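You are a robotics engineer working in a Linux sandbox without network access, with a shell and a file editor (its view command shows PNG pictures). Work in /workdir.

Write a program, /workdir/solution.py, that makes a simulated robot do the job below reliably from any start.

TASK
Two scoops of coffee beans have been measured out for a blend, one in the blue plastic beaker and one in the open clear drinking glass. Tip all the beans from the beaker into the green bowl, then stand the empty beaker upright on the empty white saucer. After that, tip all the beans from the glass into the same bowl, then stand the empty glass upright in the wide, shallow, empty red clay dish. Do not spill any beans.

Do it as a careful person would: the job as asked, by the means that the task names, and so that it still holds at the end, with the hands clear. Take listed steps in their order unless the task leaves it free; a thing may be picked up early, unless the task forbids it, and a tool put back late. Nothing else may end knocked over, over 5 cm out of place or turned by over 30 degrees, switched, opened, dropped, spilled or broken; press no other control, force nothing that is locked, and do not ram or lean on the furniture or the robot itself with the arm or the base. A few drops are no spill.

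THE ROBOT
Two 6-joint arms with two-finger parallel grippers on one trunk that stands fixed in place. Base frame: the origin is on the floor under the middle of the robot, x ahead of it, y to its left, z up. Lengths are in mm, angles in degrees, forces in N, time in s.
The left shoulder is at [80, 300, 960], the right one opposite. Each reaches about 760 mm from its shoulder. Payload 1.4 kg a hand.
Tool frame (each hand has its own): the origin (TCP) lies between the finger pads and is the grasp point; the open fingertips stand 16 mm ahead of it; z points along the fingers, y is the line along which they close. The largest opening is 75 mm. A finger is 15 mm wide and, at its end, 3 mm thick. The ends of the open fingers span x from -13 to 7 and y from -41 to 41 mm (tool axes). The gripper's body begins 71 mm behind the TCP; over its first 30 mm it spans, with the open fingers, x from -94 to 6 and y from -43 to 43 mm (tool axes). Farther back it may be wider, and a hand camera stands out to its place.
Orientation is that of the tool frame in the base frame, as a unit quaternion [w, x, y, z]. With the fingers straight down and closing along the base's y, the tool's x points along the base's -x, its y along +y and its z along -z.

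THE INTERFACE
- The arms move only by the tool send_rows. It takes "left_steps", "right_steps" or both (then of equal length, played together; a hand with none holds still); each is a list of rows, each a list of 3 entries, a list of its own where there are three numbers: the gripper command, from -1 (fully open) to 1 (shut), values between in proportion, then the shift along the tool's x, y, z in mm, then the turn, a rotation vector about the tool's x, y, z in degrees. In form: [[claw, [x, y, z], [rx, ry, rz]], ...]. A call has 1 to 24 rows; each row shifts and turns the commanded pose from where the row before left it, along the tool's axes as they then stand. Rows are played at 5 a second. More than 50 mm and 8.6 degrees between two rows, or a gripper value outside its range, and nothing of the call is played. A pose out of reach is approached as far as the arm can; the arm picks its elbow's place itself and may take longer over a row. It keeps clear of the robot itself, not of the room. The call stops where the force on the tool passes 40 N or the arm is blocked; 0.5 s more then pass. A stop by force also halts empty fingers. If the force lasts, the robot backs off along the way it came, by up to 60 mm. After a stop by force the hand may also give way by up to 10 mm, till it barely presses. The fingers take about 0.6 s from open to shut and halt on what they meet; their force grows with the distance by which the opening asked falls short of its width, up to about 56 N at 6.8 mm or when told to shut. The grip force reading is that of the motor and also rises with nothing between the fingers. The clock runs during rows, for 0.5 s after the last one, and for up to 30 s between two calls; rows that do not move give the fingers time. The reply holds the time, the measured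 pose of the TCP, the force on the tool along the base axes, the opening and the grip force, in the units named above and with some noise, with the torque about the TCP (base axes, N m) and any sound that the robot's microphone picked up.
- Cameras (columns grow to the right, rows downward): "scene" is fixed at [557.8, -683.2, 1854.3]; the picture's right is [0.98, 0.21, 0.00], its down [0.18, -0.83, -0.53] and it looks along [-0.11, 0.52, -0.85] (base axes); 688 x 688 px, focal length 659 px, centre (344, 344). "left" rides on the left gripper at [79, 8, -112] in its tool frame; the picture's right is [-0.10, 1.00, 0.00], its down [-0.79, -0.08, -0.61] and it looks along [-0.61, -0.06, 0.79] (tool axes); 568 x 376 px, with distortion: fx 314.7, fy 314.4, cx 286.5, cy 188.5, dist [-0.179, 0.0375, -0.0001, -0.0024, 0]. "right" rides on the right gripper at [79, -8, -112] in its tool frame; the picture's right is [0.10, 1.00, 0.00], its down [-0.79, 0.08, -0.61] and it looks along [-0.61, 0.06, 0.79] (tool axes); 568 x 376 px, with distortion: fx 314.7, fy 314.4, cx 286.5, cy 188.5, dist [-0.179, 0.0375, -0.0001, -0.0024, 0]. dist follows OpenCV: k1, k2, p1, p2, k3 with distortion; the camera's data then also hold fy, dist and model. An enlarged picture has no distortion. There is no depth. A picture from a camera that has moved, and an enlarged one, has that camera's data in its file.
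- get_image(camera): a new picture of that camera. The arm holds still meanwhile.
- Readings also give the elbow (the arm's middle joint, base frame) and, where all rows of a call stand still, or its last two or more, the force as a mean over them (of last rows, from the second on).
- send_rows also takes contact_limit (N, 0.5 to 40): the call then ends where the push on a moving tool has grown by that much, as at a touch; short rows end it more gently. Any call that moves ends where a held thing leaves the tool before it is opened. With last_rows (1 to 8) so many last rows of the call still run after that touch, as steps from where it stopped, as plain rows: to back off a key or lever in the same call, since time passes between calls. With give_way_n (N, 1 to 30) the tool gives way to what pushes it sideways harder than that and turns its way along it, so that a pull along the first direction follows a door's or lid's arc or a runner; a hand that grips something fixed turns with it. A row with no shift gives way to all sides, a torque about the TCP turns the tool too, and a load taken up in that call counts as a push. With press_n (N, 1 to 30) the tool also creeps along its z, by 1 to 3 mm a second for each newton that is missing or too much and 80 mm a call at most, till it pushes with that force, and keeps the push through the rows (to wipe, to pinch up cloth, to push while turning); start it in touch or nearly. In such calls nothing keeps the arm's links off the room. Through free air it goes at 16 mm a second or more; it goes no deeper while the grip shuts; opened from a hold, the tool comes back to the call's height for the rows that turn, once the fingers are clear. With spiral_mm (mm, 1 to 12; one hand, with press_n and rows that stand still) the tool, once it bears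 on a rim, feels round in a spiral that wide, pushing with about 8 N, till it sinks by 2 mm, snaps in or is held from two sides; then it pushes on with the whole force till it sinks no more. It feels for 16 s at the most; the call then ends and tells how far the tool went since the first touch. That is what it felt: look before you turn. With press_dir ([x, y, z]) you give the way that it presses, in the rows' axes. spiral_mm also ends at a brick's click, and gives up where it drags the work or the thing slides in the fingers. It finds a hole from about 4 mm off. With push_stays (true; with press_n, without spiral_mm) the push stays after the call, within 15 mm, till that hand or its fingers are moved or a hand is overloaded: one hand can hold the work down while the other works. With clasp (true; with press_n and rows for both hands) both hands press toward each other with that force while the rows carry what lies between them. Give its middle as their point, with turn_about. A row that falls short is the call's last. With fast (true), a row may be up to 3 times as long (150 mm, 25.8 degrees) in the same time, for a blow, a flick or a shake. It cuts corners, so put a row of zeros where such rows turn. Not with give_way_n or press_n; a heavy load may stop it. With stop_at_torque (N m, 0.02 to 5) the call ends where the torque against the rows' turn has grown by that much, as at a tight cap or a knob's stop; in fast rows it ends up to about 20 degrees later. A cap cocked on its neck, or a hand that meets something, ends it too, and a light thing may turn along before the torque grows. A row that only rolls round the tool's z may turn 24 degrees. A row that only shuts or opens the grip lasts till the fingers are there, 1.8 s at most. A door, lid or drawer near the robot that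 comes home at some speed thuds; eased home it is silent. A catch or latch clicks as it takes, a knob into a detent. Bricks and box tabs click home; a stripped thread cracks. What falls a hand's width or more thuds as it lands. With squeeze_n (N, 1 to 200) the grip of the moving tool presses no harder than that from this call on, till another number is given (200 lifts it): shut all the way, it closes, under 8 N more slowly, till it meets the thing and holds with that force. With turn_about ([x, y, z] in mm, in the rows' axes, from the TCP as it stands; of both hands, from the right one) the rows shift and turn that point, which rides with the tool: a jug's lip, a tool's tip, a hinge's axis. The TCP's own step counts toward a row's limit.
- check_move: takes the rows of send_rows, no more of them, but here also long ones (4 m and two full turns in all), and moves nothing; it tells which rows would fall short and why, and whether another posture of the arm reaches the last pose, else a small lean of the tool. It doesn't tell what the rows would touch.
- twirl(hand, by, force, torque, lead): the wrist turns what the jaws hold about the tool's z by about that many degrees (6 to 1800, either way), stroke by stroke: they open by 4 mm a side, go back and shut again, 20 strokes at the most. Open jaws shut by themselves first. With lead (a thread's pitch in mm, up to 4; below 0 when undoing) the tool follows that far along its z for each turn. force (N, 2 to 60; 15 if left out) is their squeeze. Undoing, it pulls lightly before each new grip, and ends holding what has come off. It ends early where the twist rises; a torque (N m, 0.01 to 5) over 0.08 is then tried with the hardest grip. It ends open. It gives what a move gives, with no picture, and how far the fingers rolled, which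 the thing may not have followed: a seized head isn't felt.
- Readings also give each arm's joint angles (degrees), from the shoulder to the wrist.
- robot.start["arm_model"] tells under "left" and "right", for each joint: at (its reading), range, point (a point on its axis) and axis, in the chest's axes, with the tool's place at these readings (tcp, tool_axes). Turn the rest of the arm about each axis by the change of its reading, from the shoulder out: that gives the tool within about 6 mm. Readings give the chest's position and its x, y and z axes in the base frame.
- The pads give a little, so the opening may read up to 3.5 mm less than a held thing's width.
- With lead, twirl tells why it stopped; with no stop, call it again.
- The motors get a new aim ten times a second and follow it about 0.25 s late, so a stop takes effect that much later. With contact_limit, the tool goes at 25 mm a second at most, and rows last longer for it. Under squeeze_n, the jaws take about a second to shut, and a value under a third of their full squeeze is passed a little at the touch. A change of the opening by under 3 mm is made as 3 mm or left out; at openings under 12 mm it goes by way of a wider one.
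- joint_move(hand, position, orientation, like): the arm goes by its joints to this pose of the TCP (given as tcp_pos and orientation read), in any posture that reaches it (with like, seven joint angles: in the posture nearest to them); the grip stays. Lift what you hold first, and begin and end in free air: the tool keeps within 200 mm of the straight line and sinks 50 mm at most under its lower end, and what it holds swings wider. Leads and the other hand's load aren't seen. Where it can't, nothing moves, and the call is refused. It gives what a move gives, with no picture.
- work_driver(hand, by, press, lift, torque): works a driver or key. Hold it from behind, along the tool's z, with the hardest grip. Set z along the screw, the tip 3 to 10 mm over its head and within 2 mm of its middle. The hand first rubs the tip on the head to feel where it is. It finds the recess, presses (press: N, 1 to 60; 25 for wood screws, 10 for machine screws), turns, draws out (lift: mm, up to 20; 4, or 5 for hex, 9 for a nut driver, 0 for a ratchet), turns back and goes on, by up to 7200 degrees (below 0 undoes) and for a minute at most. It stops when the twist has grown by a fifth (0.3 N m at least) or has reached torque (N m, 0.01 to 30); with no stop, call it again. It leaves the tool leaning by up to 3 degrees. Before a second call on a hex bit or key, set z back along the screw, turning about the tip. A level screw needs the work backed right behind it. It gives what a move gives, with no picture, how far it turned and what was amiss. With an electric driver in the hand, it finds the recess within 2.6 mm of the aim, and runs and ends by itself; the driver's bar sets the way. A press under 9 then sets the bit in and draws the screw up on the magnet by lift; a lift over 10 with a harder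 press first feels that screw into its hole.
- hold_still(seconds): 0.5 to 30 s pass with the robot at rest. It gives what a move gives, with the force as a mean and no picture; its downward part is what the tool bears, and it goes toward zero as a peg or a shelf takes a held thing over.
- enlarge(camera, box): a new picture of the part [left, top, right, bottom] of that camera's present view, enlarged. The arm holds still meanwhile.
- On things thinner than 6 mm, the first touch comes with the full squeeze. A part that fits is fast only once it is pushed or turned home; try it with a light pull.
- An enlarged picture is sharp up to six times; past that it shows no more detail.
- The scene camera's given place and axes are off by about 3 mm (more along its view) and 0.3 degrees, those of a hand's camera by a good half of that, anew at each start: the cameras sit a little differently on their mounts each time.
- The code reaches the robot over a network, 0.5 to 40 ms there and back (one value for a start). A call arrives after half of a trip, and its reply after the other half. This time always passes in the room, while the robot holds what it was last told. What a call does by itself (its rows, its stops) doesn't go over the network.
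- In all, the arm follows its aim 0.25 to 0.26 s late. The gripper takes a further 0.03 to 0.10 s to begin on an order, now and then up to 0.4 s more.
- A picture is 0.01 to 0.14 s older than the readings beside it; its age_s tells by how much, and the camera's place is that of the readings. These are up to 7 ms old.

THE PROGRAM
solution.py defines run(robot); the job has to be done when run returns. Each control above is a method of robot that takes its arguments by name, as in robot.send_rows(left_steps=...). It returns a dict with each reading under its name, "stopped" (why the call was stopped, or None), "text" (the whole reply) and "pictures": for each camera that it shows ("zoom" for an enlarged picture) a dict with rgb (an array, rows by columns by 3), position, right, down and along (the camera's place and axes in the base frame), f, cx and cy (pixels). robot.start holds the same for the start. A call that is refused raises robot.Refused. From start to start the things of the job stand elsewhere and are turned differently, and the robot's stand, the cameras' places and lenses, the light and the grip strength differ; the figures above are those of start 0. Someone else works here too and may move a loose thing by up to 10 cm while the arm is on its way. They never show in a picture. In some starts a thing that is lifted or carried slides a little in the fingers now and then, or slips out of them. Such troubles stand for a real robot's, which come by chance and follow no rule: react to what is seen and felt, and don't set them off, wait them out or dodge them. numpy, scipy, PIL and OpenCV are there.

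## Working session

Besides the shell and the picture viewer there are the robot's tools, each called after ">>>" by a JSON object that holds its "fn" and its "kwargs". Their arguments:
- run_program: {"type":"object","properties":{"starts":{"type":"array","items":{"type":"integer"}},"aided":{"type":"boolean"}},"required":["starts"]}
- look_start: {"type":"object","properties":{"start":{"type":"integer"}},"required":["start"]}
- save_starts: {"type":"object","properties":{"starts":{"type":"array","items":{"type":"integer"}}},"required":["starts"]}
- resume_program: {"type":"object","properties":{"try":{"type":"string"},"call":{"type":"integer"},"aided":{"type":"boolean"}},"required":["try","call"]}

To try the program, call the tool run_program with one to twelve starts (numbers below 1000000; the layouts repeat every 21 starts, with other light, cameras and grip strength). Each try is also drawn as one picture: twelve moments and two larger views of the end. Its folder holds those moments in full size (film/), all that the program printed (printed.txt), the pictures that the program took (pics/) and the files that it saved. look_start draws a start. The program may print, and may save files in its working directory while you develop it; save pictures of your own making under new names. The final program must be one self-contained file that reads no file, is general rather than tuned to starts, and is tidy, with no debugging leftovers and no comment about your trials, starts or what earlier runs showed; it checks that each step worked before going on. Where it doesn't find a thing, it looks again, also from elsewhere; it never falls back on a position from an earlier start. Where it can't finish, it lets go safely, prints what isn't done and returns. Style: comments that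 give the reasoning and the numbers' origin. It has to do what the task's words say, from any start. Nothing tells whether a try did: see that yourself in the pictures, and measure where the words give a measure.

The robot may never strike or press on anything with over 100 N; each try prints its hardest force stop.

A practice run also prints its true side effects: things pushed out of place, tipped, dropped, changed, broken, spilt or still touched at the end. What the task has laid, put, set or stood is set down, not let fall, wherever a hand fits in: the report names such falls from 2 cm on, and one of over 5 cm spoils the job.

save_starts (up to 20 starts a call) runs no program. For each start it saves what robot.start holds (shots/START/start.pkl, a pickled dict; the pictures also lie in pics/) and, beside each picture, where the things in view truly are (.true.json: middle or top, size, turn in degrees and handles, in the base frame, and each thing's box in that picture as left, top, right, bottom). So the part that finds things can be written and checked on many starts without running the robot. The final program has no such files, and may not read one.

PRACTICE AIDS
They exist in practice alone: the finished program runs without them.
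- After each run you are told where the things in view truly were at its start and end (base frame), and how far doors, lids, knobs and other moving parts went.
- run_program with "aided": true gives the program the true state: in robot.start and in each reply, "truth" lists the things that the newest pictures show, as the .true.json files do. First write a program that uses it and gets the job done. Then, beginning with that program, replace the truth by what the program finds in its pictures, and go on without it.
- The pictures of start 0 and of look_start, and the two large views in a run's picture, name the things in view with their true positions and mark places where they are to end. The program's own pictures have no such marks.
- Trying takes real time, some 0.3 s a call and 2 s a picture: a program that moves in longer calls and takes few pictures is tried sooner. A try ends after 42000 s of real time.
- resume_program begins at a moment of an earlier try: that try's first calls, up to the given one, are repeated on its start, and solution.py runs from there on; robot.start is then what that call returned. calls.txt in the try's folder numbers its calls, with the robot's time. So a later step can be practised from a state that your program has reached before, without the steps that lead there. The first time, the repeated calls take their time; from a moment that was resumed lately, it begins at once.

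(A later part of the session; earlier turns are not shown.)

```bash
cd /workdir; mkdir -p dev; cat > dev/summ.py <<'E'
import pickle,json,numpy as np,cv2,glob
N=['tooth mug','green bowl','saucer','juice glass','clay dish']
for i in range(40):
    s=pickle.load(open(f'shots/{i}/start.pkl','rb'))
    t=json.load(open(f'shots/{i}/pics/000_scene.true.json'))['things']
    d={x['name']:x for x in t}
    p=s['pictures']['scene']
    print(i,'cam',p['position'],p['along'],p['f'],p['rgb'].shape,'L',s['left_tcp_pos'],'R',s['right_tcp_pos'],s['chest position'])
    for n in N:
        x=d.get(n)
        print('    ',n,x and (x['centre'],x['size'],x['foot_top_z']))
    print('    ',[n for n in d if n not in N])
E
python3 dev/summ.py
```

```text
0 cam [ 557.8 -683.2 1854.3] [-0.1114  0.515  -0.8499] 659.1 (688, 688, 3) L [398.6, 301.0, 889.4] R [306.2, -300.3, 887.1] [0.0, 0.1, 960.2]
     tooth mug ([527.0, 89.0, 945.0], [64.0, 62.0, 90.0], [900.0, 990.0])
     green bowl ([509.0, -60.0, 938.0], [150.0, 146.0, 76.0], [900.0, 976.0])
     saucer ([641.0, 102.0, 908.0], [120.0, 114.0, 16.0], [900.0, 916.0])
     juice glass ([491.0, -270.0, 945.0], [68.0, 66.0, 90.0], [900.0, 990.0])
     clay dish ([577.0, -435.0, 918.0], [136.0, 136.0, 37.0], [900.0, 937.0])
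     ['cutlery top drawer', 'linen top drawer', 'cutlery second drawer', 'small clay dish', 'oven temperature dial', 'sauce bowl', 'spray bottle', 'piece of cured cheese']
1 cam [ 147.2 -947.5 1918.2] [ 0.263   0.6876 -0.6768] 945.1 (688, 688, 3) L [398.2, 298.0, 886.0] R [306.3, -298.3, 884.6] [0.0, -0.0, 960.1]
     tooth mug ([517.0, 65.0, 945.0], [64.0, 62.0, 90.0], [900.0, 990.0])
     green bowl ([555.0, -59.0, 938.0], [150.0, 146.0, 76.0], [900.0, 976.0])
     saucer ([621.0, 259.0, 908.0], [120.0, 114.0, 16.0], [900.0, 916.0])
     juice glass ([605.0, -191.0, 945.0], [68.0, 66.0, 90.0], [900.0, 990.0])
     clay dish ([524.0, -355.0, 918.0], [136.0, 136.0, 37.0], [900.0, 937.0])
     ['cutlery top drawer', 'linen top drawer', 'cutlery second drawer', 'small clay dish', 'oven temperature dial', 'sauce bowl', 'spray bottle', 'spray bottle trigger', 'piece of cured cheese']
2 cam [  64.6  501.2 1832.9] [ 0.4248 -0.4899 -0.7613] 755.4 (688, 688, 3) L [399.3, 301.2, 886.4] R [398.2, -298.2, 885.9] [0.0, 0.0, 959.9]
     tooth mug ([623.0, 114.0, 945.0], [64.0, 62.0, 90.0], [900.0, 990.0])
     green bowl ([560.0, -12.0, 938.0], [150.0, 146.0, 76.0], [900.0, 976.0])
     saucer ([566.0, 339.0, 908.0], [120.0, 114.0, 16.0], [900.0, 916.0])
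     juice glass ([493.0, -197.0, 945.0], [68.0, 66.0, 90.0], [900.0, 990.0])
     clay dish ([581.0, -356.0, 918.0], [136.0, 136.0, 37.0], [900.0, 937.0])
     ['cutlery top drawer', 'linen top drawer', 'cutlery second drawer', 'sauce bowl', 'orange half', 'tomato', 'linen middle drawer']
3 cam [ 409.8  454.6 1862.9] [ 0.0799 -0.5818 -0.8094] 744.3 (688, 688, 3) L [400.0, 299.1, 886.7] R [305.1, -299.8, 885.3] [-0.0, -0.1, 960.0]
     tooth mug ([519.0, 137.0, 945.0], [64.0, 62.0, 90.0], [900.0, 990.0])
     green bowl ([596.0, -81.0, 938.0], [150.0, 146.0, 76.0], [900.0, 976.0])
     saucer ([640.0, 150.0, 908.0], [120.0, 114.0, 16.0], [900.0, 916.0])
     juice glass ([512.0, -249.0, 945.0], [68.0, 66.0, 90.0], [900.0, 990.0])
     clay dish ([554.0, -447.0, 918.0], [136.0, 136.0, 37.0], [900.0, 937.0])
     ['cutlery top drawer', 'linen top drawer', 'cutlery second drawer', 'sauce bowl']
4 cam [1278.1  121.8 1633.2] [-0.8067 -0.1224 -0.5781] 636.9 (688, 688, 3) L [396.4, 297.5, 885.3] R [397.0, -299.9, 884.8] [-0.1, 0.1, 959.9]
     tooth mug ([502.0, 78.0, 945.0], [64.0, 62.0, 90.0], [900.0, 990.0])
     green bowl ([634.0, 25.0, 938.0], [150.0, 146.0, 76.0], [900.0, 976.0])
     saucer ([591.0, 349.0, 908.0], [120.0, 114.0, 16.0], [900.0, 916.0])
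     juice glass ([545.0, -120.0, 945.0], [68.0, 66.0, 90.0], [900.0, 990.0])
     clay dish ([622.0, -271.0, 918.0], [136.0, 136.0, 37.0], [900.0, 937.0])
     ['cutlery top drawer', 'linen top drawer', 'cutlery second drawer', 'sauce bowl', 'small clay dish', 'orange half', 'tomato', 'linen middle drawer']
5 cam [ 997.4 -324.2 1876.8] [-0.4609  0.2327 -0.8564] 727.2 (688, 688, 3) L [397.3, 300.0, 885.3] R [305.0, -300.0, 884.5] [-0.1, 0.2, 959.9]
     tooth mug ([671.0, 74.0, 945.0], [64.0, 62.0, 90.0], [900.0, 990.0])
     green bowl ([604.0, -85.0, 938.0], [150.0, 146.0, 76.0], [900.0, 976.0])
     saucer ([550.0, 226.0, 908.0], [120.0, 114.0, 16.0], [900.0, 916.0])
     juice glass ([514.0, -252.0, 945.0], [68.0, 66.0, 90.0], [900.0, 990.0])
     clay dish ([659.0, -369.0, 918.0], [136.0, 136.0, 37.0], [900.0, 937.0])
     ['cutlery top drawer', 'linen top drawer', 'cutlery second drawer', 'small clay dish', 'sauce bowl', 'spray bottle', 'spray bottle trigger']
6 cam [ 991.2  188.7 1861.4] [-0.5236 -0.2371 -0.8183] 715.3 (688, 688, 3) L [397.8, 300.0, 885.7] R [397.9, -300.4, 884.5] [0.0, 0.1, 960.1]
     tooth mug ([522.0, 165.0, 945.0], [64.0, 62.0, 90.0], [900.0, 990.0])
     green bowl ([582.0, 12.0, 938.0], [150.0, 146.0, 76.0], [900.0, 976.0])
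     saucer ([571.0, 298.0, 908.0], [120.0, 114.0, 16.0], [900.0, 916.0])
     juice glass ([500.0, -153.0, 945.0], [68.0, 66.0, 90.0], [900.0, 990.0])
     clay dish ([582.0, -337.0, 918.0], [136.0, 136.0, 37.0], [900.0, 937.0])
     ['cutlery top drawer', 'linen top drawer', 'cutlery second drawer', 'sauce bowl', 'orange half', 'tomato', 'linen middle drawer']
7 cam [1078.4 -480.5 1621.4] [-0.6252  0.4624 -0.6287] 751.3 (688, 688, 3) L [305.9, 300.1, 884.7] R [394.3, -303.3, 884.4] [-0.0, -0.0, 960.0]
     tooth mug ([507.0, 241.0, 945.0], [64.0, 62.0, 90.0], [900.0, 990.0])
     green bowl ([613.0, 14.0, 938.0], [150.0, 146.0, 76.0], [900.0, 976.0])
     saucer ([640.0, 230.0, 908.0], [120.0, 114.0, 16.0], [900.0, 916.0])
     juice glass ([564.0, -142.0, 945.0], [68.0, 66.0, 90.0], [900.0, 990.0])
     clay dish ([567.0, -288.0, 918.0], [136.0, 136.0, 37.0], [900.0, 937.0])
     ['linen top drawer', 'cutlery top drawer', 'oven temperature dial', 'cutlery second drawer', 'linen middle drawer', 'spray bottle', 'jar of coffee beans']
8 cam [ 728.7  576.5 1757.9] [-0.2459 -0.616  -0.7484] 821.0 (688, 688, 3) L [396.4, 299.5, 885.4] R [398.5, -299.9, 884.8] [0.1, 0.2, 959.9]
     tooth mug ([580.0, 214.0, 945.0], [64.0, 62.0, 90.0], [900.0, 990.0])
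     green bowl ([605.0, -22.0, 938.0], [150.0, 146.0, 76.0], [900.0, 976.0])
     saucer ([695.0, 134.0, 908.0], [120.0, 114.0, 16.0], [900.0, 916.0])
     juice glass ([565.0, -166.0, 945.0], [68.0, 66.0, 90.0], [900.0, 990.0])
     clay dish ([707.0, -213.0, 918.0], [136.0, 136.0, 37.0], [900.0, 937.0])
     ['cutlery top drawer', 'linen top drawer', 'cutlery second drawer', 'sauce bowl', 'linen middle drawer']
9 cam [1295.9  -45.6 1563.8] [-0.8652 -0.0442 -0.4995] 656.1 (688, 688, 3) L [397.8, 300.1, 886.5] R [397.3, -299.9, 885.2] [-0.0, -0.1, 959.7]
     tooth mug ([605.0, 112.0, 945.0], [64.0, 62.0, 90.0], [900.0, 990.0])
     green bowl ([600.0, -20.0, 938.0], [150.0, 146.0, 76.0], [900.0, 976.0])
     saucer ([532.0, 257.0, 908.0], [120.0, 114.0, 16.0], [900.0, 916.0])
     juice glass ([505.0, -165.0, 945.0], [68.0, 66.0, 90.0], [900.0, 990.0])
     clay dish ([595.0, -338.0, 918.0], [136.0, 136.0, 37.0], [900.0, 937.0])
     ['cutlery top drawer', 'linen top drawer', 'cutlery second drawer', 'sauce bowl', 'linen middle drawer', 'jar of coffee beans', 'orange half', 'tomato', 'lid of the coffee beans jar']
10 cam [ 937.7 -777.2 1581.2] [-0.4651  0.6408 -0.6108] 668.6 (688, 688, 3) L [393.9, 297.7, 890.7] R [397.5, -300.2, 884.2] [-0.1, 0.0, 960.0]
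     tooth mug ([500.0, 161.0, 945.0], [64.0, 62.0, 90.0], [900.0, 990.0])
     green bowl ([590.0, -56.0, 938.0], [150.0, 146.0, 76.0], [900.0, 976.0])
     saucer ([632.0, 136.0, 908.0], [120.0, 114.0, 16.0], [900.0, 916.0])
     juice glass ([660.0, -253.0, 945.0], [68.0, 66.0, 90.0], [900.0, 990.0])
     clay dish ([609.0, -411.0, 918.0], [136.0, 136.0, 37.0], [900.0, 937.0])
     ['cutlery top drawer', 'linen top drawer', 'cutlery second drawer', 'small clay dish', 'oven temperature dial', 'sauce bowl', 'spray bottle', 'jar of coffee beans', 'spray bottle trigger', 'linen middle drawer', 'lid of the coffee beans jar']
11 cam [  37.3  503.7 1744.6] [ 0.5079 -0.4728 -0.72  ] 791.9 (688, 688, 3) L [397.0, 302.8, 885.6] R [398.0, -297.1, 884.5] [0.2, -0.0, 960.0]
     tooth mug ([540.0, 165.0, 945.0], [64.0, 62.0, 90.0], [900.0, 990.0])
     green bowl ([576.0, 27.0, 938.0], [150.0, 146.0, 76.0], [900.0, 976.0])
     saucer ([629.0, 312.0, 908.0], [120.0, 114.0, 16.0], [900.0, 916.0])
     juice glass ([629.0, -126.0, 945.0], [68.0, 66.0, 90.0], [900.0, 990.0])
     clay dish ([641.0, -260.0, 918.0], [136.0, 136.0, 37.0], [900.0, 937.0])
     ['cutlery top drawer', 'linen top drawer', 'cutlery second drawer', 'sauce bowl', 'linen middle drawer']
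12 cam [  634.6 -1107.9  1917.6] [-0.092   0.7271 -0.6803] 945.1 (688, 688, 3) L [396.9, 299.7, 885.4] R [397.2, -303.0, 884.4] [-0.1, -0.0, 960.0]
     tooth mug ([555.0, 141.0, 945.0], [64.0, 62.0, 90.0], [900.0, 990.0])
     green bowl ([563.0, -55.0, 938.0], [150.0, 146.0, 76.0], [900.0, 976.0])
     saucer ([681.0, 202.0, 908.0], [120.0, 114.0, 16.0], [900.0, 916.0])
     juice glass ([619.0, -218.0, 945.0], [68.0, 66.0, 90.0], [900.0, 990.0])
     clay dish ([614.0, -411.0, 918.0], [136.0, 136.0, 37.0], [900.0, 937.0])
     ['cutlery top drawer', 'linen top drawer', 'oven temperature dial', 'cutlery second drawer', 'spray bottle', 'spray bottle trigger', 'small clay dish', 'sauce bowl']
13 cam [  63.6  604.3 2160.9] [ 0.3327 -0.458  -0.8244] 945.1 (688, 688, 3) L [397.7, 298.9, 885.6] R [398.3, -298.0, 884.4] [0.1, 0.1, 960.0]
     tooth mug ([486.0, 152.0, 945.0], [64.0, 62.0, 90.0], [900.0, 990.0])
     green bowl ([580.0, -5.0, 938.0], [150.0, 146.0, 76.0], [900.0, 976.0])
     saucer ([618.0, 261.0, 908.0], [120.0, 114.0, 16.0], [900.0, 916.0])
     juice glass ([531.0, -145.0, 945.0], [68.0, 66.0, 90.0], [900.0, 990.0])
     clay dish ([630.0, -310.0, 918.0], [136.0, 136.0, 37.0], [900.0, 937.0])
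     ['cutlery top drawer', 'linen top drawer', 'cutlery second drawer', 'sauce bowl', 'small clay dish', 'linen middle drawer', 'jar of coffee beans', 'orange half', 'tomato', 'lid of the coffee beans jar', 'walnut']
14 cam [  44.2 -666.8 1692.5] [ 0.4863  0.5685 -0.6635] 753.1 (688, 688, 3) L [394.1, 301.7, 890.7] R [308.5, -299.5, 884.9] [-0.1, 0.2, 960.0]
     tooth mug ([540.0, 70.0, 945.0], [64.0, 62.0, 90.0], [900.0, 990.0])
     green bowl ([566.0, -69.0, 938.0], [150.0, 146.0, 76.0], [900.0, 976.0])
     saucer ([591.0, 197.0, 908.0], [120.0, 114.0, 16.0], [900.0, 916.0])
     juice glass ([562.0, -265.0, 945.0], [68.0, 66.0, 90.0], [900.0, 990.0])
     clay dish ([542.0, -408.0, 918.0], [136.0, 136.0, 37.0], [900.0, 937.0])
     ['cutlery top drawer', 'linen top drawer', 'cutlery second drawer', 'small clay dish', 'sauce bowl', 'spray bottle', 'piece of cured cheese']
15 cam [ 782.5  639.6 1581. ] [-0.3838 -0.7057 -0.5956] 772.9 (688, 688, 3) L [396.6, 297.4, 885.9] R [302.8, -299.6, 884.3] [0.1, 0.0, 960.1]
     tooth mug ([518.0, 154.0, 945.0], [64.0, 62.0, 90.0], [900.0, 990.0])
     green bowl ([534.0, -28.0, 938.0], [150.0, 146.0, 76.0], [900.0, 976.0])
     saucer ([634.0, 183.0, 908.0], [120.0, 114.0, 16.0], [900.0, 916.0])
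     juice glass ([620.0, -200.0, 945.0], [68.0, 66.0, 90.0], [900.0, 990.0])
     clay dish ([539.0, -360.0, 918.0], [136.0, 136.0, 37.0], [900.0, 937.0])
     ['cutlery top drawer', 'linen top drawer', 'cutlery second drawer', 'sauce bowl']
16 cam [ 649.2 -532.3 1807. ] [-0.225   0.4929 -0.8405] 681.9 (688, 688, 3) L [398.8, 303.2, 885.4] R [306.6, -300.4, 884.4] [0.1, 0.1, 959.9]
     tooth mug ([513.0, 161.0, 945.0], [64.0, 62.0, 90.0], [900.0, 990.0])
     green bowl ([633.0, 22.0, 938.0], [150.0, 146.0, 76.0], [900.0, 976.0])
     saucer ([568.0, 293.0, 908.0], [120.0, 114.0, 16.0], [900.0, 916.0])
     juice glass ([619.0, -124.0, 945.0], [68.0, 66.0, 90.0], [900.0, 990.0])
     clay dish ([529.0, -273.0, 918.0], [136.0, 136.0, 37.0], [900.0, 937.0])
     ['cutlery top drawer', 'linen top drawer', 'cutlery second drawer', 'sauce bowl', 'small clay dish', 'tomato']
17 cam [ 406.8 -855.4 1664.7] [ 0.0447  0.746  -0.6644] 727.3 (688, 688, 3) L [307.1, 299.9, 884.7] R [304.4, -298.3, 884.6] [0.0, 0.0, 960.1]
     tooth mug ([603.0, 97.0, 945.0], [64.0, 62.0, 90.0], [900.0, 990.0])
     green bowl ([465.0, -74.0, 938.0], [150.0, 146.0, 76.0], [900.0, 976.0])
     saucer ([465.0, 211.0, 908.0], [120.0, 114.0, 16.0], [900.0, 916.0])
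     juice glass ([528.0, -232.0, 945.0], [68.0, 66.0, 90.0], [900.0, 990.0])
     clay dish ([555.0, -394.0, 918.0], [136.0, 136.0, 37.0], [900.0, 937.0])
     ['cutlery top drawer', 'linen top drawer', 'oven temperature dial', 'cutlery second drawer', 'spray bottle', 'small clay dish', 'spray bottle trigger', 'sauce bowl', 'linen middle drawer']
18 cam [ 101.1 -486.5 1763.6] [ 0.4517  0.4827 -0.7503] 726.3 (688, 688, 3) L [396.6, 303.6, 884.6] R [398.1, -297.6, 883.8] [0.0, -0.1, 959.9]
     tooth mug ([571.0, 204.0, 945.0], [64.0, 62.0, 90.0], [900.0, 990.0])
     green bowl ([648.0, 8.0, 938.0], [150.0, 146.0, 76.0], [900.0, 976.0])
     saucer ([690.0, 200.0, 908.0], [120.0, 114.0, 16.0], [900.0, 916.0])
     juice glass ([538.0, -166.0, 945.0], [68.0, 66.0, 90.0], [900.0, 990.0])
     clay dish ([618.0, -310.0, 918.0], [136.0, 136.0, 37.0], [900.0, 937.0])
     ['cutlery top drawer', 'linen top drawer', 'cutlery second drawer', 'sauce bowl', 'small clay dish', 'linen middle drawer']
19 cam [ 118.7  678.9 1689.8] [ 0.386  -0.6564 -0.6482] 724.5 (688, 688, 3) L [397.1, 298.6, 885.1] R [394.4, -300.9, 884.6] [-0.1, 0.1, 960.0]
     tooth mug ([520.0, 75.0, 945.0], [64.0, 62.0, 90.0], [900.0, 990.0])
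     green bowl ([647.0, -65.0, 938.0], [150.0, 146.0, 76.0], [900.0, 976.0])
     saucer ([596.0, 334.0, 908.0], [120.0, 114.0, 16.0], [900.0, 916.0])
     juice glass ([511.0, -174.0, 945.0], [68.0, 66.0, 90.0], [900.0, 990.0])
     clay dish ([639.0, -341.0, 918.0], [136.0, 136.0, 37.0], [900.0, 937.0])
     ['cutlery top drawer', 'linen top drawer', 'cutlery second drawer', 'sauce bowl', 'small clay dish', 'orange half', 'tomato', 'linen middle drawer']
20 cam [ 339.  -855.9 1650.6] [ 0.1538  0.7748 -0.6132] 767.9 (688, 688, 3) L [308.6, 300.3, 885.6] R [306.2, -299.5, 884.7] [-0.0, -0.1, 960.0]
     tooth mug ([440.0, 145.0, 945.0], [64.0, 62.0, 90.0], [900.0, 990.0])
     green bowl ([544.0, -9.0, 938.0], [150.0, 146.0, 76.0], [900.0, 976.0])
     saucer ([563.0, 225.0, 908.0], [120.0, 114.0, 16.0], [900.0, 916.0])
     juice glass ([498.0, -201.0, 945.0], [68.0, 66.0, 90.0], [900.0, 990.0])
     clay dish ([594.0, -364.0, 918.0], [136.0, 136.0, 37.0], [900.0, 937.0])
     ['cutlery top drawer', 'linen top drawer', 'oven temperature dial', 'cutlery second drawer', 'spray bottle', 'small clay dish', 'spray bottle trigger', 'sauce bowl', 'linen middle drawer']
21 cam [ 868.4 -811.6 1586.7] [-0.4168  0.6721 -0.612 ] 654.2 (688, 688, 3) L [398.5, 297.9, 885.2] R [307.5, -300.1, 883.1] [0.2, 0.3, 960.1]
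     tooth mug ([527.0, 89.0, 945.0], [64.0, 62.0, 90.0], [900.0, 990.0])
     green bowl ([509.0, -60.0, 938.0], [150.0, 146.0, 76.0], [900.0, 976.0])
     saucer ([641.0, 102.0, 908.0], [120.0, 114.0, 16.0], [900.0, 916.0])
     juice glass ([491.0, -270.0, 945.0], [68.0, 66.0, 90.0], [900.0, 990.0])
     clay dish ([577.0, -435.0, 918.0], [136.0, 136.0, 37.0], [900.0, 937.0])
     ['cutlery top drawer', 'linen top drawer', 'cutlery second drawer', 'small clay dish', 'oven temperature dial', 'sauce bowl', 'spray bottle', 'spray bottle trigger', 'piece of cured cheese']
22 cam [ -57.6 -492.5 1682.5] [ 0.5839  0.4418 -0.6811] 715.2 (688, 688, 3) L [398.1, 301.5, 885.9] R [306.4, -298.0, 884.4] [-0.1, -0.1, 960.1]
     tooth mug ([517.0, 65.0, 945.0], [64.0, 62.0, 90.0], [900.0, 990.0])
     green bowl ([555.0, -59.0, 938.0], [150.0, 146.0, 76.0], [900.0, 976.0])
     saucer ([621.0, 259.0, 908.0], [120.0, 114.0, 16.0], [900.0, 916.0])
     juice glass ([605.0, -191.0, 945.0], [68.0, 66.0, 90.0], [900.0, 990.0])
     clay dish ([524.0, -355.0, 918.0], [136.0, 136.0, 37.0], [900.0, 937.0])
     ['cutlery top drawer', 'linen top drawer', 'cutlery second drawer', 'small clay dish', 'sauce bowl', 'piece of cured cheese']
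23 cam [ 720.  -673.6 1790.9] [-0.2594  0.5501 -0.7938] 646.8 (688, 688, 3) L [398.7, 300.0, 887.1] R [398.0, -303.1, 885.7] [0.1, -0.0, 960.0]
     tooth mug ([623.0, 114.0, 945.0], [64.0, 62.0, 90.0], [900.0, 990.0])
     green bowl ([560.0, -12.0, 938.0], [150.0, 146.0, 76.0], [900.0, 976.0])
     saucer ([566.0, 339.0, 908.0], [120.0, 114.0, 16.0], [900.0, 916.0])
     juice glass ([493.0, -197.0, 945.0], [68.0, 66.0, 90.0], [900.0, 990.0])
     clay dish ([581.0, -356.0, 918.0], [136.0, 136.0, 37.0], [900.0, 937.0])
     ['cutlery top drawer', 'linen top drawer', 'cutlery second drawer', 'sauce bowl', 'small clay dish', 'orange half', 'tomato', 'linen middle drawer']
24 cam [   32.9 -1373.1  2163.4] [ 0.2692  0.7179 -0.6419] 945.1 (688, 688, 3) L [400.0, 299.1, 886.7] R [305.0, -299.7, 885.3] [-0.1, -0.0, 959.8]
     tooth mug ([519.0, 137.0, 945.0], [64.0, 62.0, 90.0], [900.0, 990.0])
     green bowl ([596.0, -81.0, 938.0], [150.0, 146.0, 76.0], [900.0, 976.0])
     saucer ([640.0, 150.0, 908.0], [120.0, 114.0, 16.0], [900.0, 916.0])
     juice glass ([512.0, -249.0, 945.0], [68.0, 66.0, 90.0], [900.0, 990.0])
     clay dish ([554.0, -447.0, 918.0], [136.0, 136.0, 37.0], [900.0, 937.0])
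     ['cutlery top drawer', 'linen top drawer', 'cutlery second drawer', 'small clay dish', 'oven temperature dial', 'sauce bowl', 'spray bottle', 'spray bottle trigger', 'piece of cured cheese']
25 cam [ 742.6  736.6 1703.7] [-0.2676 -0.6578 -0.704 ] 754.8 (688, 688, 3) L [396.7, 298.8, 885.2] R [397.0, -297.4, 884.1] [0.0, -0.0, 960.0]
     tooth mug ([502.0, 78.0, 945.0], [64.0, 62.0, 90.0], [900.0, 990.0])
     green bowl ([634.0, 25.0, 938.0], [150.0, 146.0, 76.0], [900.0, 976.0])
     saucer ([591.0, 349.0, 908.0], [120.0, 114.0, 16.0], [900.0, 916.0])
     juice glass ([545.0, -120.0, 945.0], [68.0, 66.0, 90.0], [900.0, 990.0])
     clay dish ([622.0, -271.0, 918.0], [136.0, 136.0, 37.0], [900.0, 937.0])
     ['cutlery top drawer', 'linen top drawer', 'cutlery second drawer', 'sauce bowl', 'orange half', 'tomato', 'linen middle drawer']
26 cam [1243.9 -224.  1673.8] [-0.7559  0.1305 -0.6416] 733.1 (688, 688, 3) L [397.3, 301.1, 885.3] R [302.5, -298.8, 884.4] [0.2, -0.1, 960.1]
     tooth mug ([671.0, 74.0, 945.0], [64.0, 62.0, 90.0], [900.0, 990.0])
     green bowl ([604.0, -85.0, 938.0], [150.0, 146.0, 76.0], [900.0, 976.0])
     saucer ([550.0, 226.0, 908.0], [120.0, 114.0, 16.0], [900.0, 916.0])
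     juice glass ([514.0, -252.0, 945.0], [68.0, 66.0, 90.0], [900.0, 990.0])
     clay dish ([659.0, -369.0, 918.0], [136.0, 136.0, 37.0], [900.0, 937.0])
     ['cutlery top drawer', 'linen top drawer', 'cutlery second drawer', 'oven temperature dial', 'sauce bowl']
27 cam [ 708.8  575.  1796.7] [-0.2532 -0.5567 -0.7912] 729.4 (688, 688, 3) L [397.6, 302.7, 885.6] R [397.9, -298.4, 884.3] [0.1, 0.0, 960.1]
     tooth mug ([522.0, 165.0, 945.0], [64.0, 62.0, 90.0], [900.0, 990.0])
     green bowl ([582.0, 12.0, 938.0], [150.0, 146.0, 76.0], [900.0, 976.0])
     saucer ([571.0, 298.0, 908.0], [120.0, 114.0, 16.0], [900.0, 916.0])
     juice glass ([500.0, -153.0, 945.0], [68.0, 66.0, 90.0], [900.0, 990.0])
     clay dish ([582.0, -337.0, 918.0], [136.0, 136.0, 37.0], [900.0, 937.0])
     ['cutlery top drawer', 'linen top drawer', 'cutlery second drawer', 'sauce bowl', 'orange half', 'linen middle drawer', 'tomato']
28 cam [1180.9  277.5 1595.5] [-0.7364 -0.3258 -0.593 ] 742.7 (688, 688, 3) L [305.7, 301.1, 884.6] R [394.3, -303.5, 884.4] [0.0, -0.2, 959.9]
     tooth mug ([507.0, 241.0, 945.0], [64.0, 62.0, 90.0], [900.0, 990.0])
     green bowl ([613.0, 14.0, 938.0], [150.0, 146.0, 76.0], [900.0, 976.0])
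     saucer ([640.0, 230.0, 908.0], [120.0, 114.0, 16.0], [900.0, 916.0])
     juice glass ([564.0, -142.0, 945.0], [68.0, 66.0, 90.0], [900.0, 990.0])
     clay dish ([567.0, -288.0, 918.0], [136.0, 136.0, 37.0], [900.0, 937.0])
     ['linen top drawer', 'cutlery top drawer', 'cutlery second drawer', 'linen middle drawer', 'jar of coffee beans']
29 cam [ 681.2  553.9 1788.9] [-0.198  -0.5938 -0.7799] 847.6 (688, 688, 3) L [396.3, 299.4, 884.9] R [399.0, -299.0, 884.4] [-0.2, 0.0, 959.9]
     tooth mug ([580.0, 214.0, 945.0], [64.0, 62.0, 90.0], [900.0, 990.0])
     green bowl ([605.0, -22.0, 938.0], [150.0, 146.0, 76.0], [900.0, 976.0])
     saucer ([695.0, 134.0, 908.0], [120.0, 114.0, 16.0], [900.0, 916.0])
     juice glass ([565.0, -166.0, 945.0], [68.0, 66.0, 90.0], [900.0, 990.0])
     clay dish ([707.0, -213.0, 918.0], [136.0, 136.0, 37.0], [900.0, 937.0])
     ['cutlery top drawer', 'linen top drawer', 'cutlery second drawer', 'sauce bowl', 'linen middle drawer']
30 cam [ 663.  -813.9 1621.1] [-0.2232  0.7283 -0.6479] 673.7 (688, 688, 3) L [397.8, 300.4, 885.2] R [397.1, -297.5, 884.5] [-0.1, 0.2, 960.0]
     tooth mug ([605.0, 112.0, 945.0], [64.0, 62.0, 90.0], [900.0, 990.0])
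     green bowl ([600.0, -20.0, 938.0], [150.0, 146.0, 76.0], [900.0, 976.0])
     saucer ([532.0, 257.0, 908.0], [120.0, 114.0, 16.0], [900.0, 916.0])
     juice glass ([505.0, -165.0, 945.0], [68.0, 66.0, 90.0], [900.0, 990.0])
     clay dish ([595.0, -338.0, 918.0], [136.0, 136.0, 37.0], [900.0, 937.0])
     ['cutlery top drawer', 'linen top drawer', 'cutlery second drawer', 'sauce bowl', 'small clay dish', 'oven temperature dial', 'linen middle drawer', 'jar of coffee beans', 'orange half', 'tomato', 'lid of the coffee beans jar']
31 cam [  608.5 -1091.   1937.2] [-0.0875  0.7188 -0.6897] 945.1 (688, 688, 3) L [393.5, 297.6, 889.6] R [397.9, -297.9, 884.3] [-0.0, -0.1, 960.0]
     tooth mug ([500.0, 161.0, 945.0], [64.0, 62.0, 90.0], [900.0, 990.0])
     green bowl ([590.0, -56.0, 938.0], [150.0, 146.0, 76.0], [900.0, 976.0])
     saucer ([632.0, 136.0, 908.0], [120.0, 114.0, 16.0], [900.0, 916.0])
     juice glass ([660.0, -253.0, 945.0], [68.0, 66.0, 90.0], [900.0, 990.0])
     clay dish ([609.0, -411.0, 918.0], [136.0, 136.0, 37.0], [900.0, 937.0])
     ['cutlery top drawer', 'linen top drawer', 'cutlery second drawer', 'small clay dish', 'oven temperature dial', 'sauce bowl', 'spray bottle', 'jar of coffee beans', 'spray bottle trigger', 'linen middle drawer', 'lid of the coffee beans jar']
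32 cam [ 604.4 -608.5 1771. ] [-0.1126  0.6022 -0.7904] 705.6 (688, 688, 3) L [397.1, 300.8, 885.3] R [397.6, -300.7, 884.5] [-0.1, 0.0, 960.1]
     tooth mug ([540.0, 165.0, 945.0], [64.0, 62.0, 90.0], [900.0, 990.0])
     green bowl ([576.0, 27.0, 938.0], [150.0, 146.0, 76.0], [900.0, 976.0])
     saucer ([629.0, 312.0, 908.0], [120.0, 114.0, 16.0], [900.0, 916.0])
     juice glass ([629.0, -126.0, 945.0], [68.0, 66.0, 90.0], [900.0, 990.0])
     clay dish ([641.0, -260.0, 918.0], [136.0, 136.0, 37.0], [900.0, 937.0])
     ['cutlery top drawer', 'linen top drawer', 'cutlery second drawer', 'sauce bowl', 'oven temperature dial', 'small clay dish', 'linen middle drawer']
33 cam [-137.5 -688.3 2056.2] [ 0.5144  0.4374 -0.7376] 910.1 (688, 688, 3) L [396.7, 298.4, 884.8] R [397.4, -297.5, 884.4] [-0.1, 0.0, 959.9]
     tooth mug ([555.0, 141.0, 945.0], [64.0, 62.0, 90.0], [900.0, 990.0])
     green bowl ([563.0, -55.0, 938.0], [150.0, 146.0, 76.0], [900.0, 976.0])
     saucer ([681.0, 202.0, 908.0], [120.0, 114.0, 16.0], [900.0, 916.0])
     juice glass ([619.0, -218.0, 945.0], [68.0, 66.0, 90.0], [900.0, 990.0])
     clay dish ([614.0, -411.0, 918.0], [136.0, 136.0, 37.0], [900.0, 937.0])
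     ['cutlery top drawer', 'linen top drawer', 'cutlery second drawer', 'small clay dish', 'sauce bowl']
34 cam [  96.7 -572.1 1782.5] [ 0.4152  0.5304 -0.7391] 687.9 (688, 688, 3) L [397.3, 299.6, 885.9] R [398.2, -300.8, 884.7] [0.0, 0.1, 960.1]
     tooth mug ([486.0, 152.0, 945.0], [64.0, 62.0, 90.0], [900.0, 990.0])
     green bowl ([580.0, -5.0, 938.0], [150.0, 146.0, 76.0], [900.0, 976.0])
     saucer ([618.0, 261.0, 908.0], [120.0, 114.0, 16.0], [900.0, 916.0])
     juice glass ([531.0, -145.0, 945.0], [68.0, 66.0, 90.0], [900.0, 990.0])
     clay dish ([630.0, -310.0, 918.0], [136.0, 136.0, 37.0], [900.0, 937.0])
     ['cutlery top drawer', 'linen top drawer', 'cutlery second drawer', 'sauce bowl', 'small clay dish', 'oven temperature dial', 'linen middle drawer', 'jar of coffee beans', 'orange half', 'tomato', 'lid of the coffee beans jar']
35 cam [ 115.5 -568.8 1821.5] [ 0.3977  0.4697 -0.7882] 771.2 (688, 688, 3) L [393.3, 303.0, 889.1] R [308.3, -300.7, 885.1] [-0.1, -0.0, 960.1]
     tooth mug ([540.0, 70.0, 945.0], [64.0, 62.0, 90.0], [900.0, 990.0])
     green bowl ([566.0, -69.0, 938.0], [150.0, 146.0, 76.0], [900.0, 976.0])
     saucer ([591.0, 197.0, 908.0], [120.0, 114.0, 16.0], [900.0, 916.0])
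     juice glass ([562.0, -265.0, 945.0], [68.0, 66.0, 90.0], [900.0, 990.0])
     clay dish ([542.0, -408.0, 918.0], [136.0, 136.0, 37.0], [900.0, 937.0])
     ['cutlery top drawer', 'linen top drawer', 'cutlery second drawer', 'small clay dish', 'sauce bowl', 'piece of cured cheese']
36 cam [ 457.9 -620.1 1841.5] [-0.005   0.5376 -0.8432] 687.9 (688, 688, 3) L [396.6, 299.3, 885.7] R [303.0, -298.0, 884.2] [-0.1, -0.0, 959.9]
     tooth mug ([518.0, 154.0, 945.0], [64.0, 62.0, 90.0], [900.0, 990.0])
     green bowl ([534.0, -28.0, 938.0], [150.0, 146.0, 76.0], [900.0, 976.0])
     saucer ([634.0, 183.0, 908.0], [120.0, 114.0, 16.0], [900.0, 916.0])
     juice glass ([620.0, -200.0, 945.0], [68.0, 66.0, 90.0], [900.0, 990.0])
     clay dish ([539.0, -360.0, 918.0], [136.0, 136.0, 37.0], [900.0, 937.0])
     ['cutlery top drawer', 'linen top drawer', 'cutlery second drawer', 'small clay dish', 'oven temperature dial', 'sauce bowl', 'spray bottle', 'piece of cured cheese']
37 cam [ 535.9 -679.  1683.4] [-0.1079  0.6783 -0.7268] 696.5 (688, 688, 3) L [399.0, 303.1, 885.7] R [306.1, -299.1, 884.6] [0.0, -0.2, 959.9]
     tooth mug ([513.0, 161.0, 945.0], [64.0, 62.0, 90.0], [900.0, 990.0])
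     green bowl ([633.0, 22.0, 938.0], [150.0, 146.0, 76.0], [900.0, 976.0])
     saucer ([568.0, 293.0, 908.0], [120.0, 114.0, 16.0], [900.0, 916.0])
     juice glass ([619.0, -124.0, 945.0], [68.0, 66.0, 90.0], [900.0, 990.0])
     clay dish ([529.0, -273.0, 918.0], [136.0, 136.0, 37.0], [900.0, 937.0])
     ['cutlery top drawer', 'linen top drawer', 'cutlery second drawer', 'sauce bowl', 'small clay dish', 'tomato']
38 cam [ 861.8 -733.9 2152.7] [-0.3045  0.4461 -0.8416] 861.9 (688, 688, 3) L [306.4, 299.8, 884.7] R [303.7, -301.0, 884.5] [0.0, -0.1, 959.9]
     tooth mug ([603.0, 97.0, 945.0], [64.0, 62.0, 90.0], [900.0, 990.0])
     green bowl ([465.0, -74.0, 938.0], [150.0, 146.0, 76.0], [900.0, 976.0])
     saucer ([465.0, 211.0, 908.0], [120.0, 114.0, 16.0], [900.0, 916.0])
     juice glass ([528.0, -232.0, 945.0], [68.0, 66.0, 90.0], [900.0, 990.0])
     clay dish ([555.0, -394.0, 918.0], [136.0, 136.0, 37.0], [900.0, 937.0])
     ['cutlery top drawer', 'linen top drawer', 'cutlery second drawer', 'spray bottle', 'small clay dish', 'sauce bowl', 'linen middle drawer']
39 cam [ 239.1 -623.7 1726.8] [ 0.3109  0.6167 -0.7232] 733.1 (688, 688, 3) L [396.7, 302.3, 884.9] R [398.3, -300.6, 884.1] [-0.1, 0.2, 960.0]
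     tooth mug ([571.0, 204.0, 945.0], [64.0, 62.0, 90.0], [900.0, 990.0])
     green bowl ([648.0, 8.0, 938.0], [150.0, 146.0, 76.0], [900.0, 976.0])
     saucer ([690.0, 200.0, 908.0], [120.0, 114.0, 16.0], [900.0, 916.0])
     juice glass ([538.0, -166.0, 945.0], [68.0, 66.0, 90.0], [900.0, 990.0])
     clay dish ([618.0, -310.0, 918.0], [136.0, 136.0, 37.0], [900.0, 937.0])
     ['cutlery top drawer', 'linen top drawer', 'cutlery second drawer', 'oven temperature dial', 'sauce bowl', 'small clay dish', 'spray bottle', 'linen middle drawer']
```

```bash
cd /workdir; cat > dev/mont.py <<'E'
import sys,cv2,numpy as np
def mont(files,out,cols,scale=1.0,labels=None):
    ims=[]
    for i,f in enumerate(files):
        im=cv2.imread(f) if isinstance(f,str) else f.copy()
        if scale!=1: im=cv2.resize(im,None,fx=scale,fy=scale,interpolation=cv2.INTER_AREA)
        lab=labels[i] if labels else (f[-28:] if isinstance(f,str) else str(i))
        cv2.putText(im,lab,(4,14),0,0.5,(0,0,0),3);cv2.putText(im,lab,(4,14),0,0.5,(0,255,255),1)
        ims.append(im)
    h=max(i.shape[0] for i in ims);w=max(i.shape[1] for i in ims)
    rows=-(-len(ims)//cols)
    M=np.zeros((rows*h,cols*w,3),np.uint8)
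    for i,im in enumerate(ims): M[i//cols*h:i//cols*h+im.shape[0],i%cols*w:i%cols*w+im.shape[1]]=im
    cv2.imwrite(out,M)
if __name__=='__main__':
    mont(sys.argv[4:],sys.argv[1],int(sys.argv[2]),float(sys.argv[3]))
E
python3 dev/mont.py dev/m1.png 3 0.9 shots/{1,2,3,4,5,6}/pics/000_scene.png; python3 dev/mont.py dev/m2.png 3 0.9 shots/{7,9,11,17,20,24}/pics/000_scene.png
```

```text
(no output)
```

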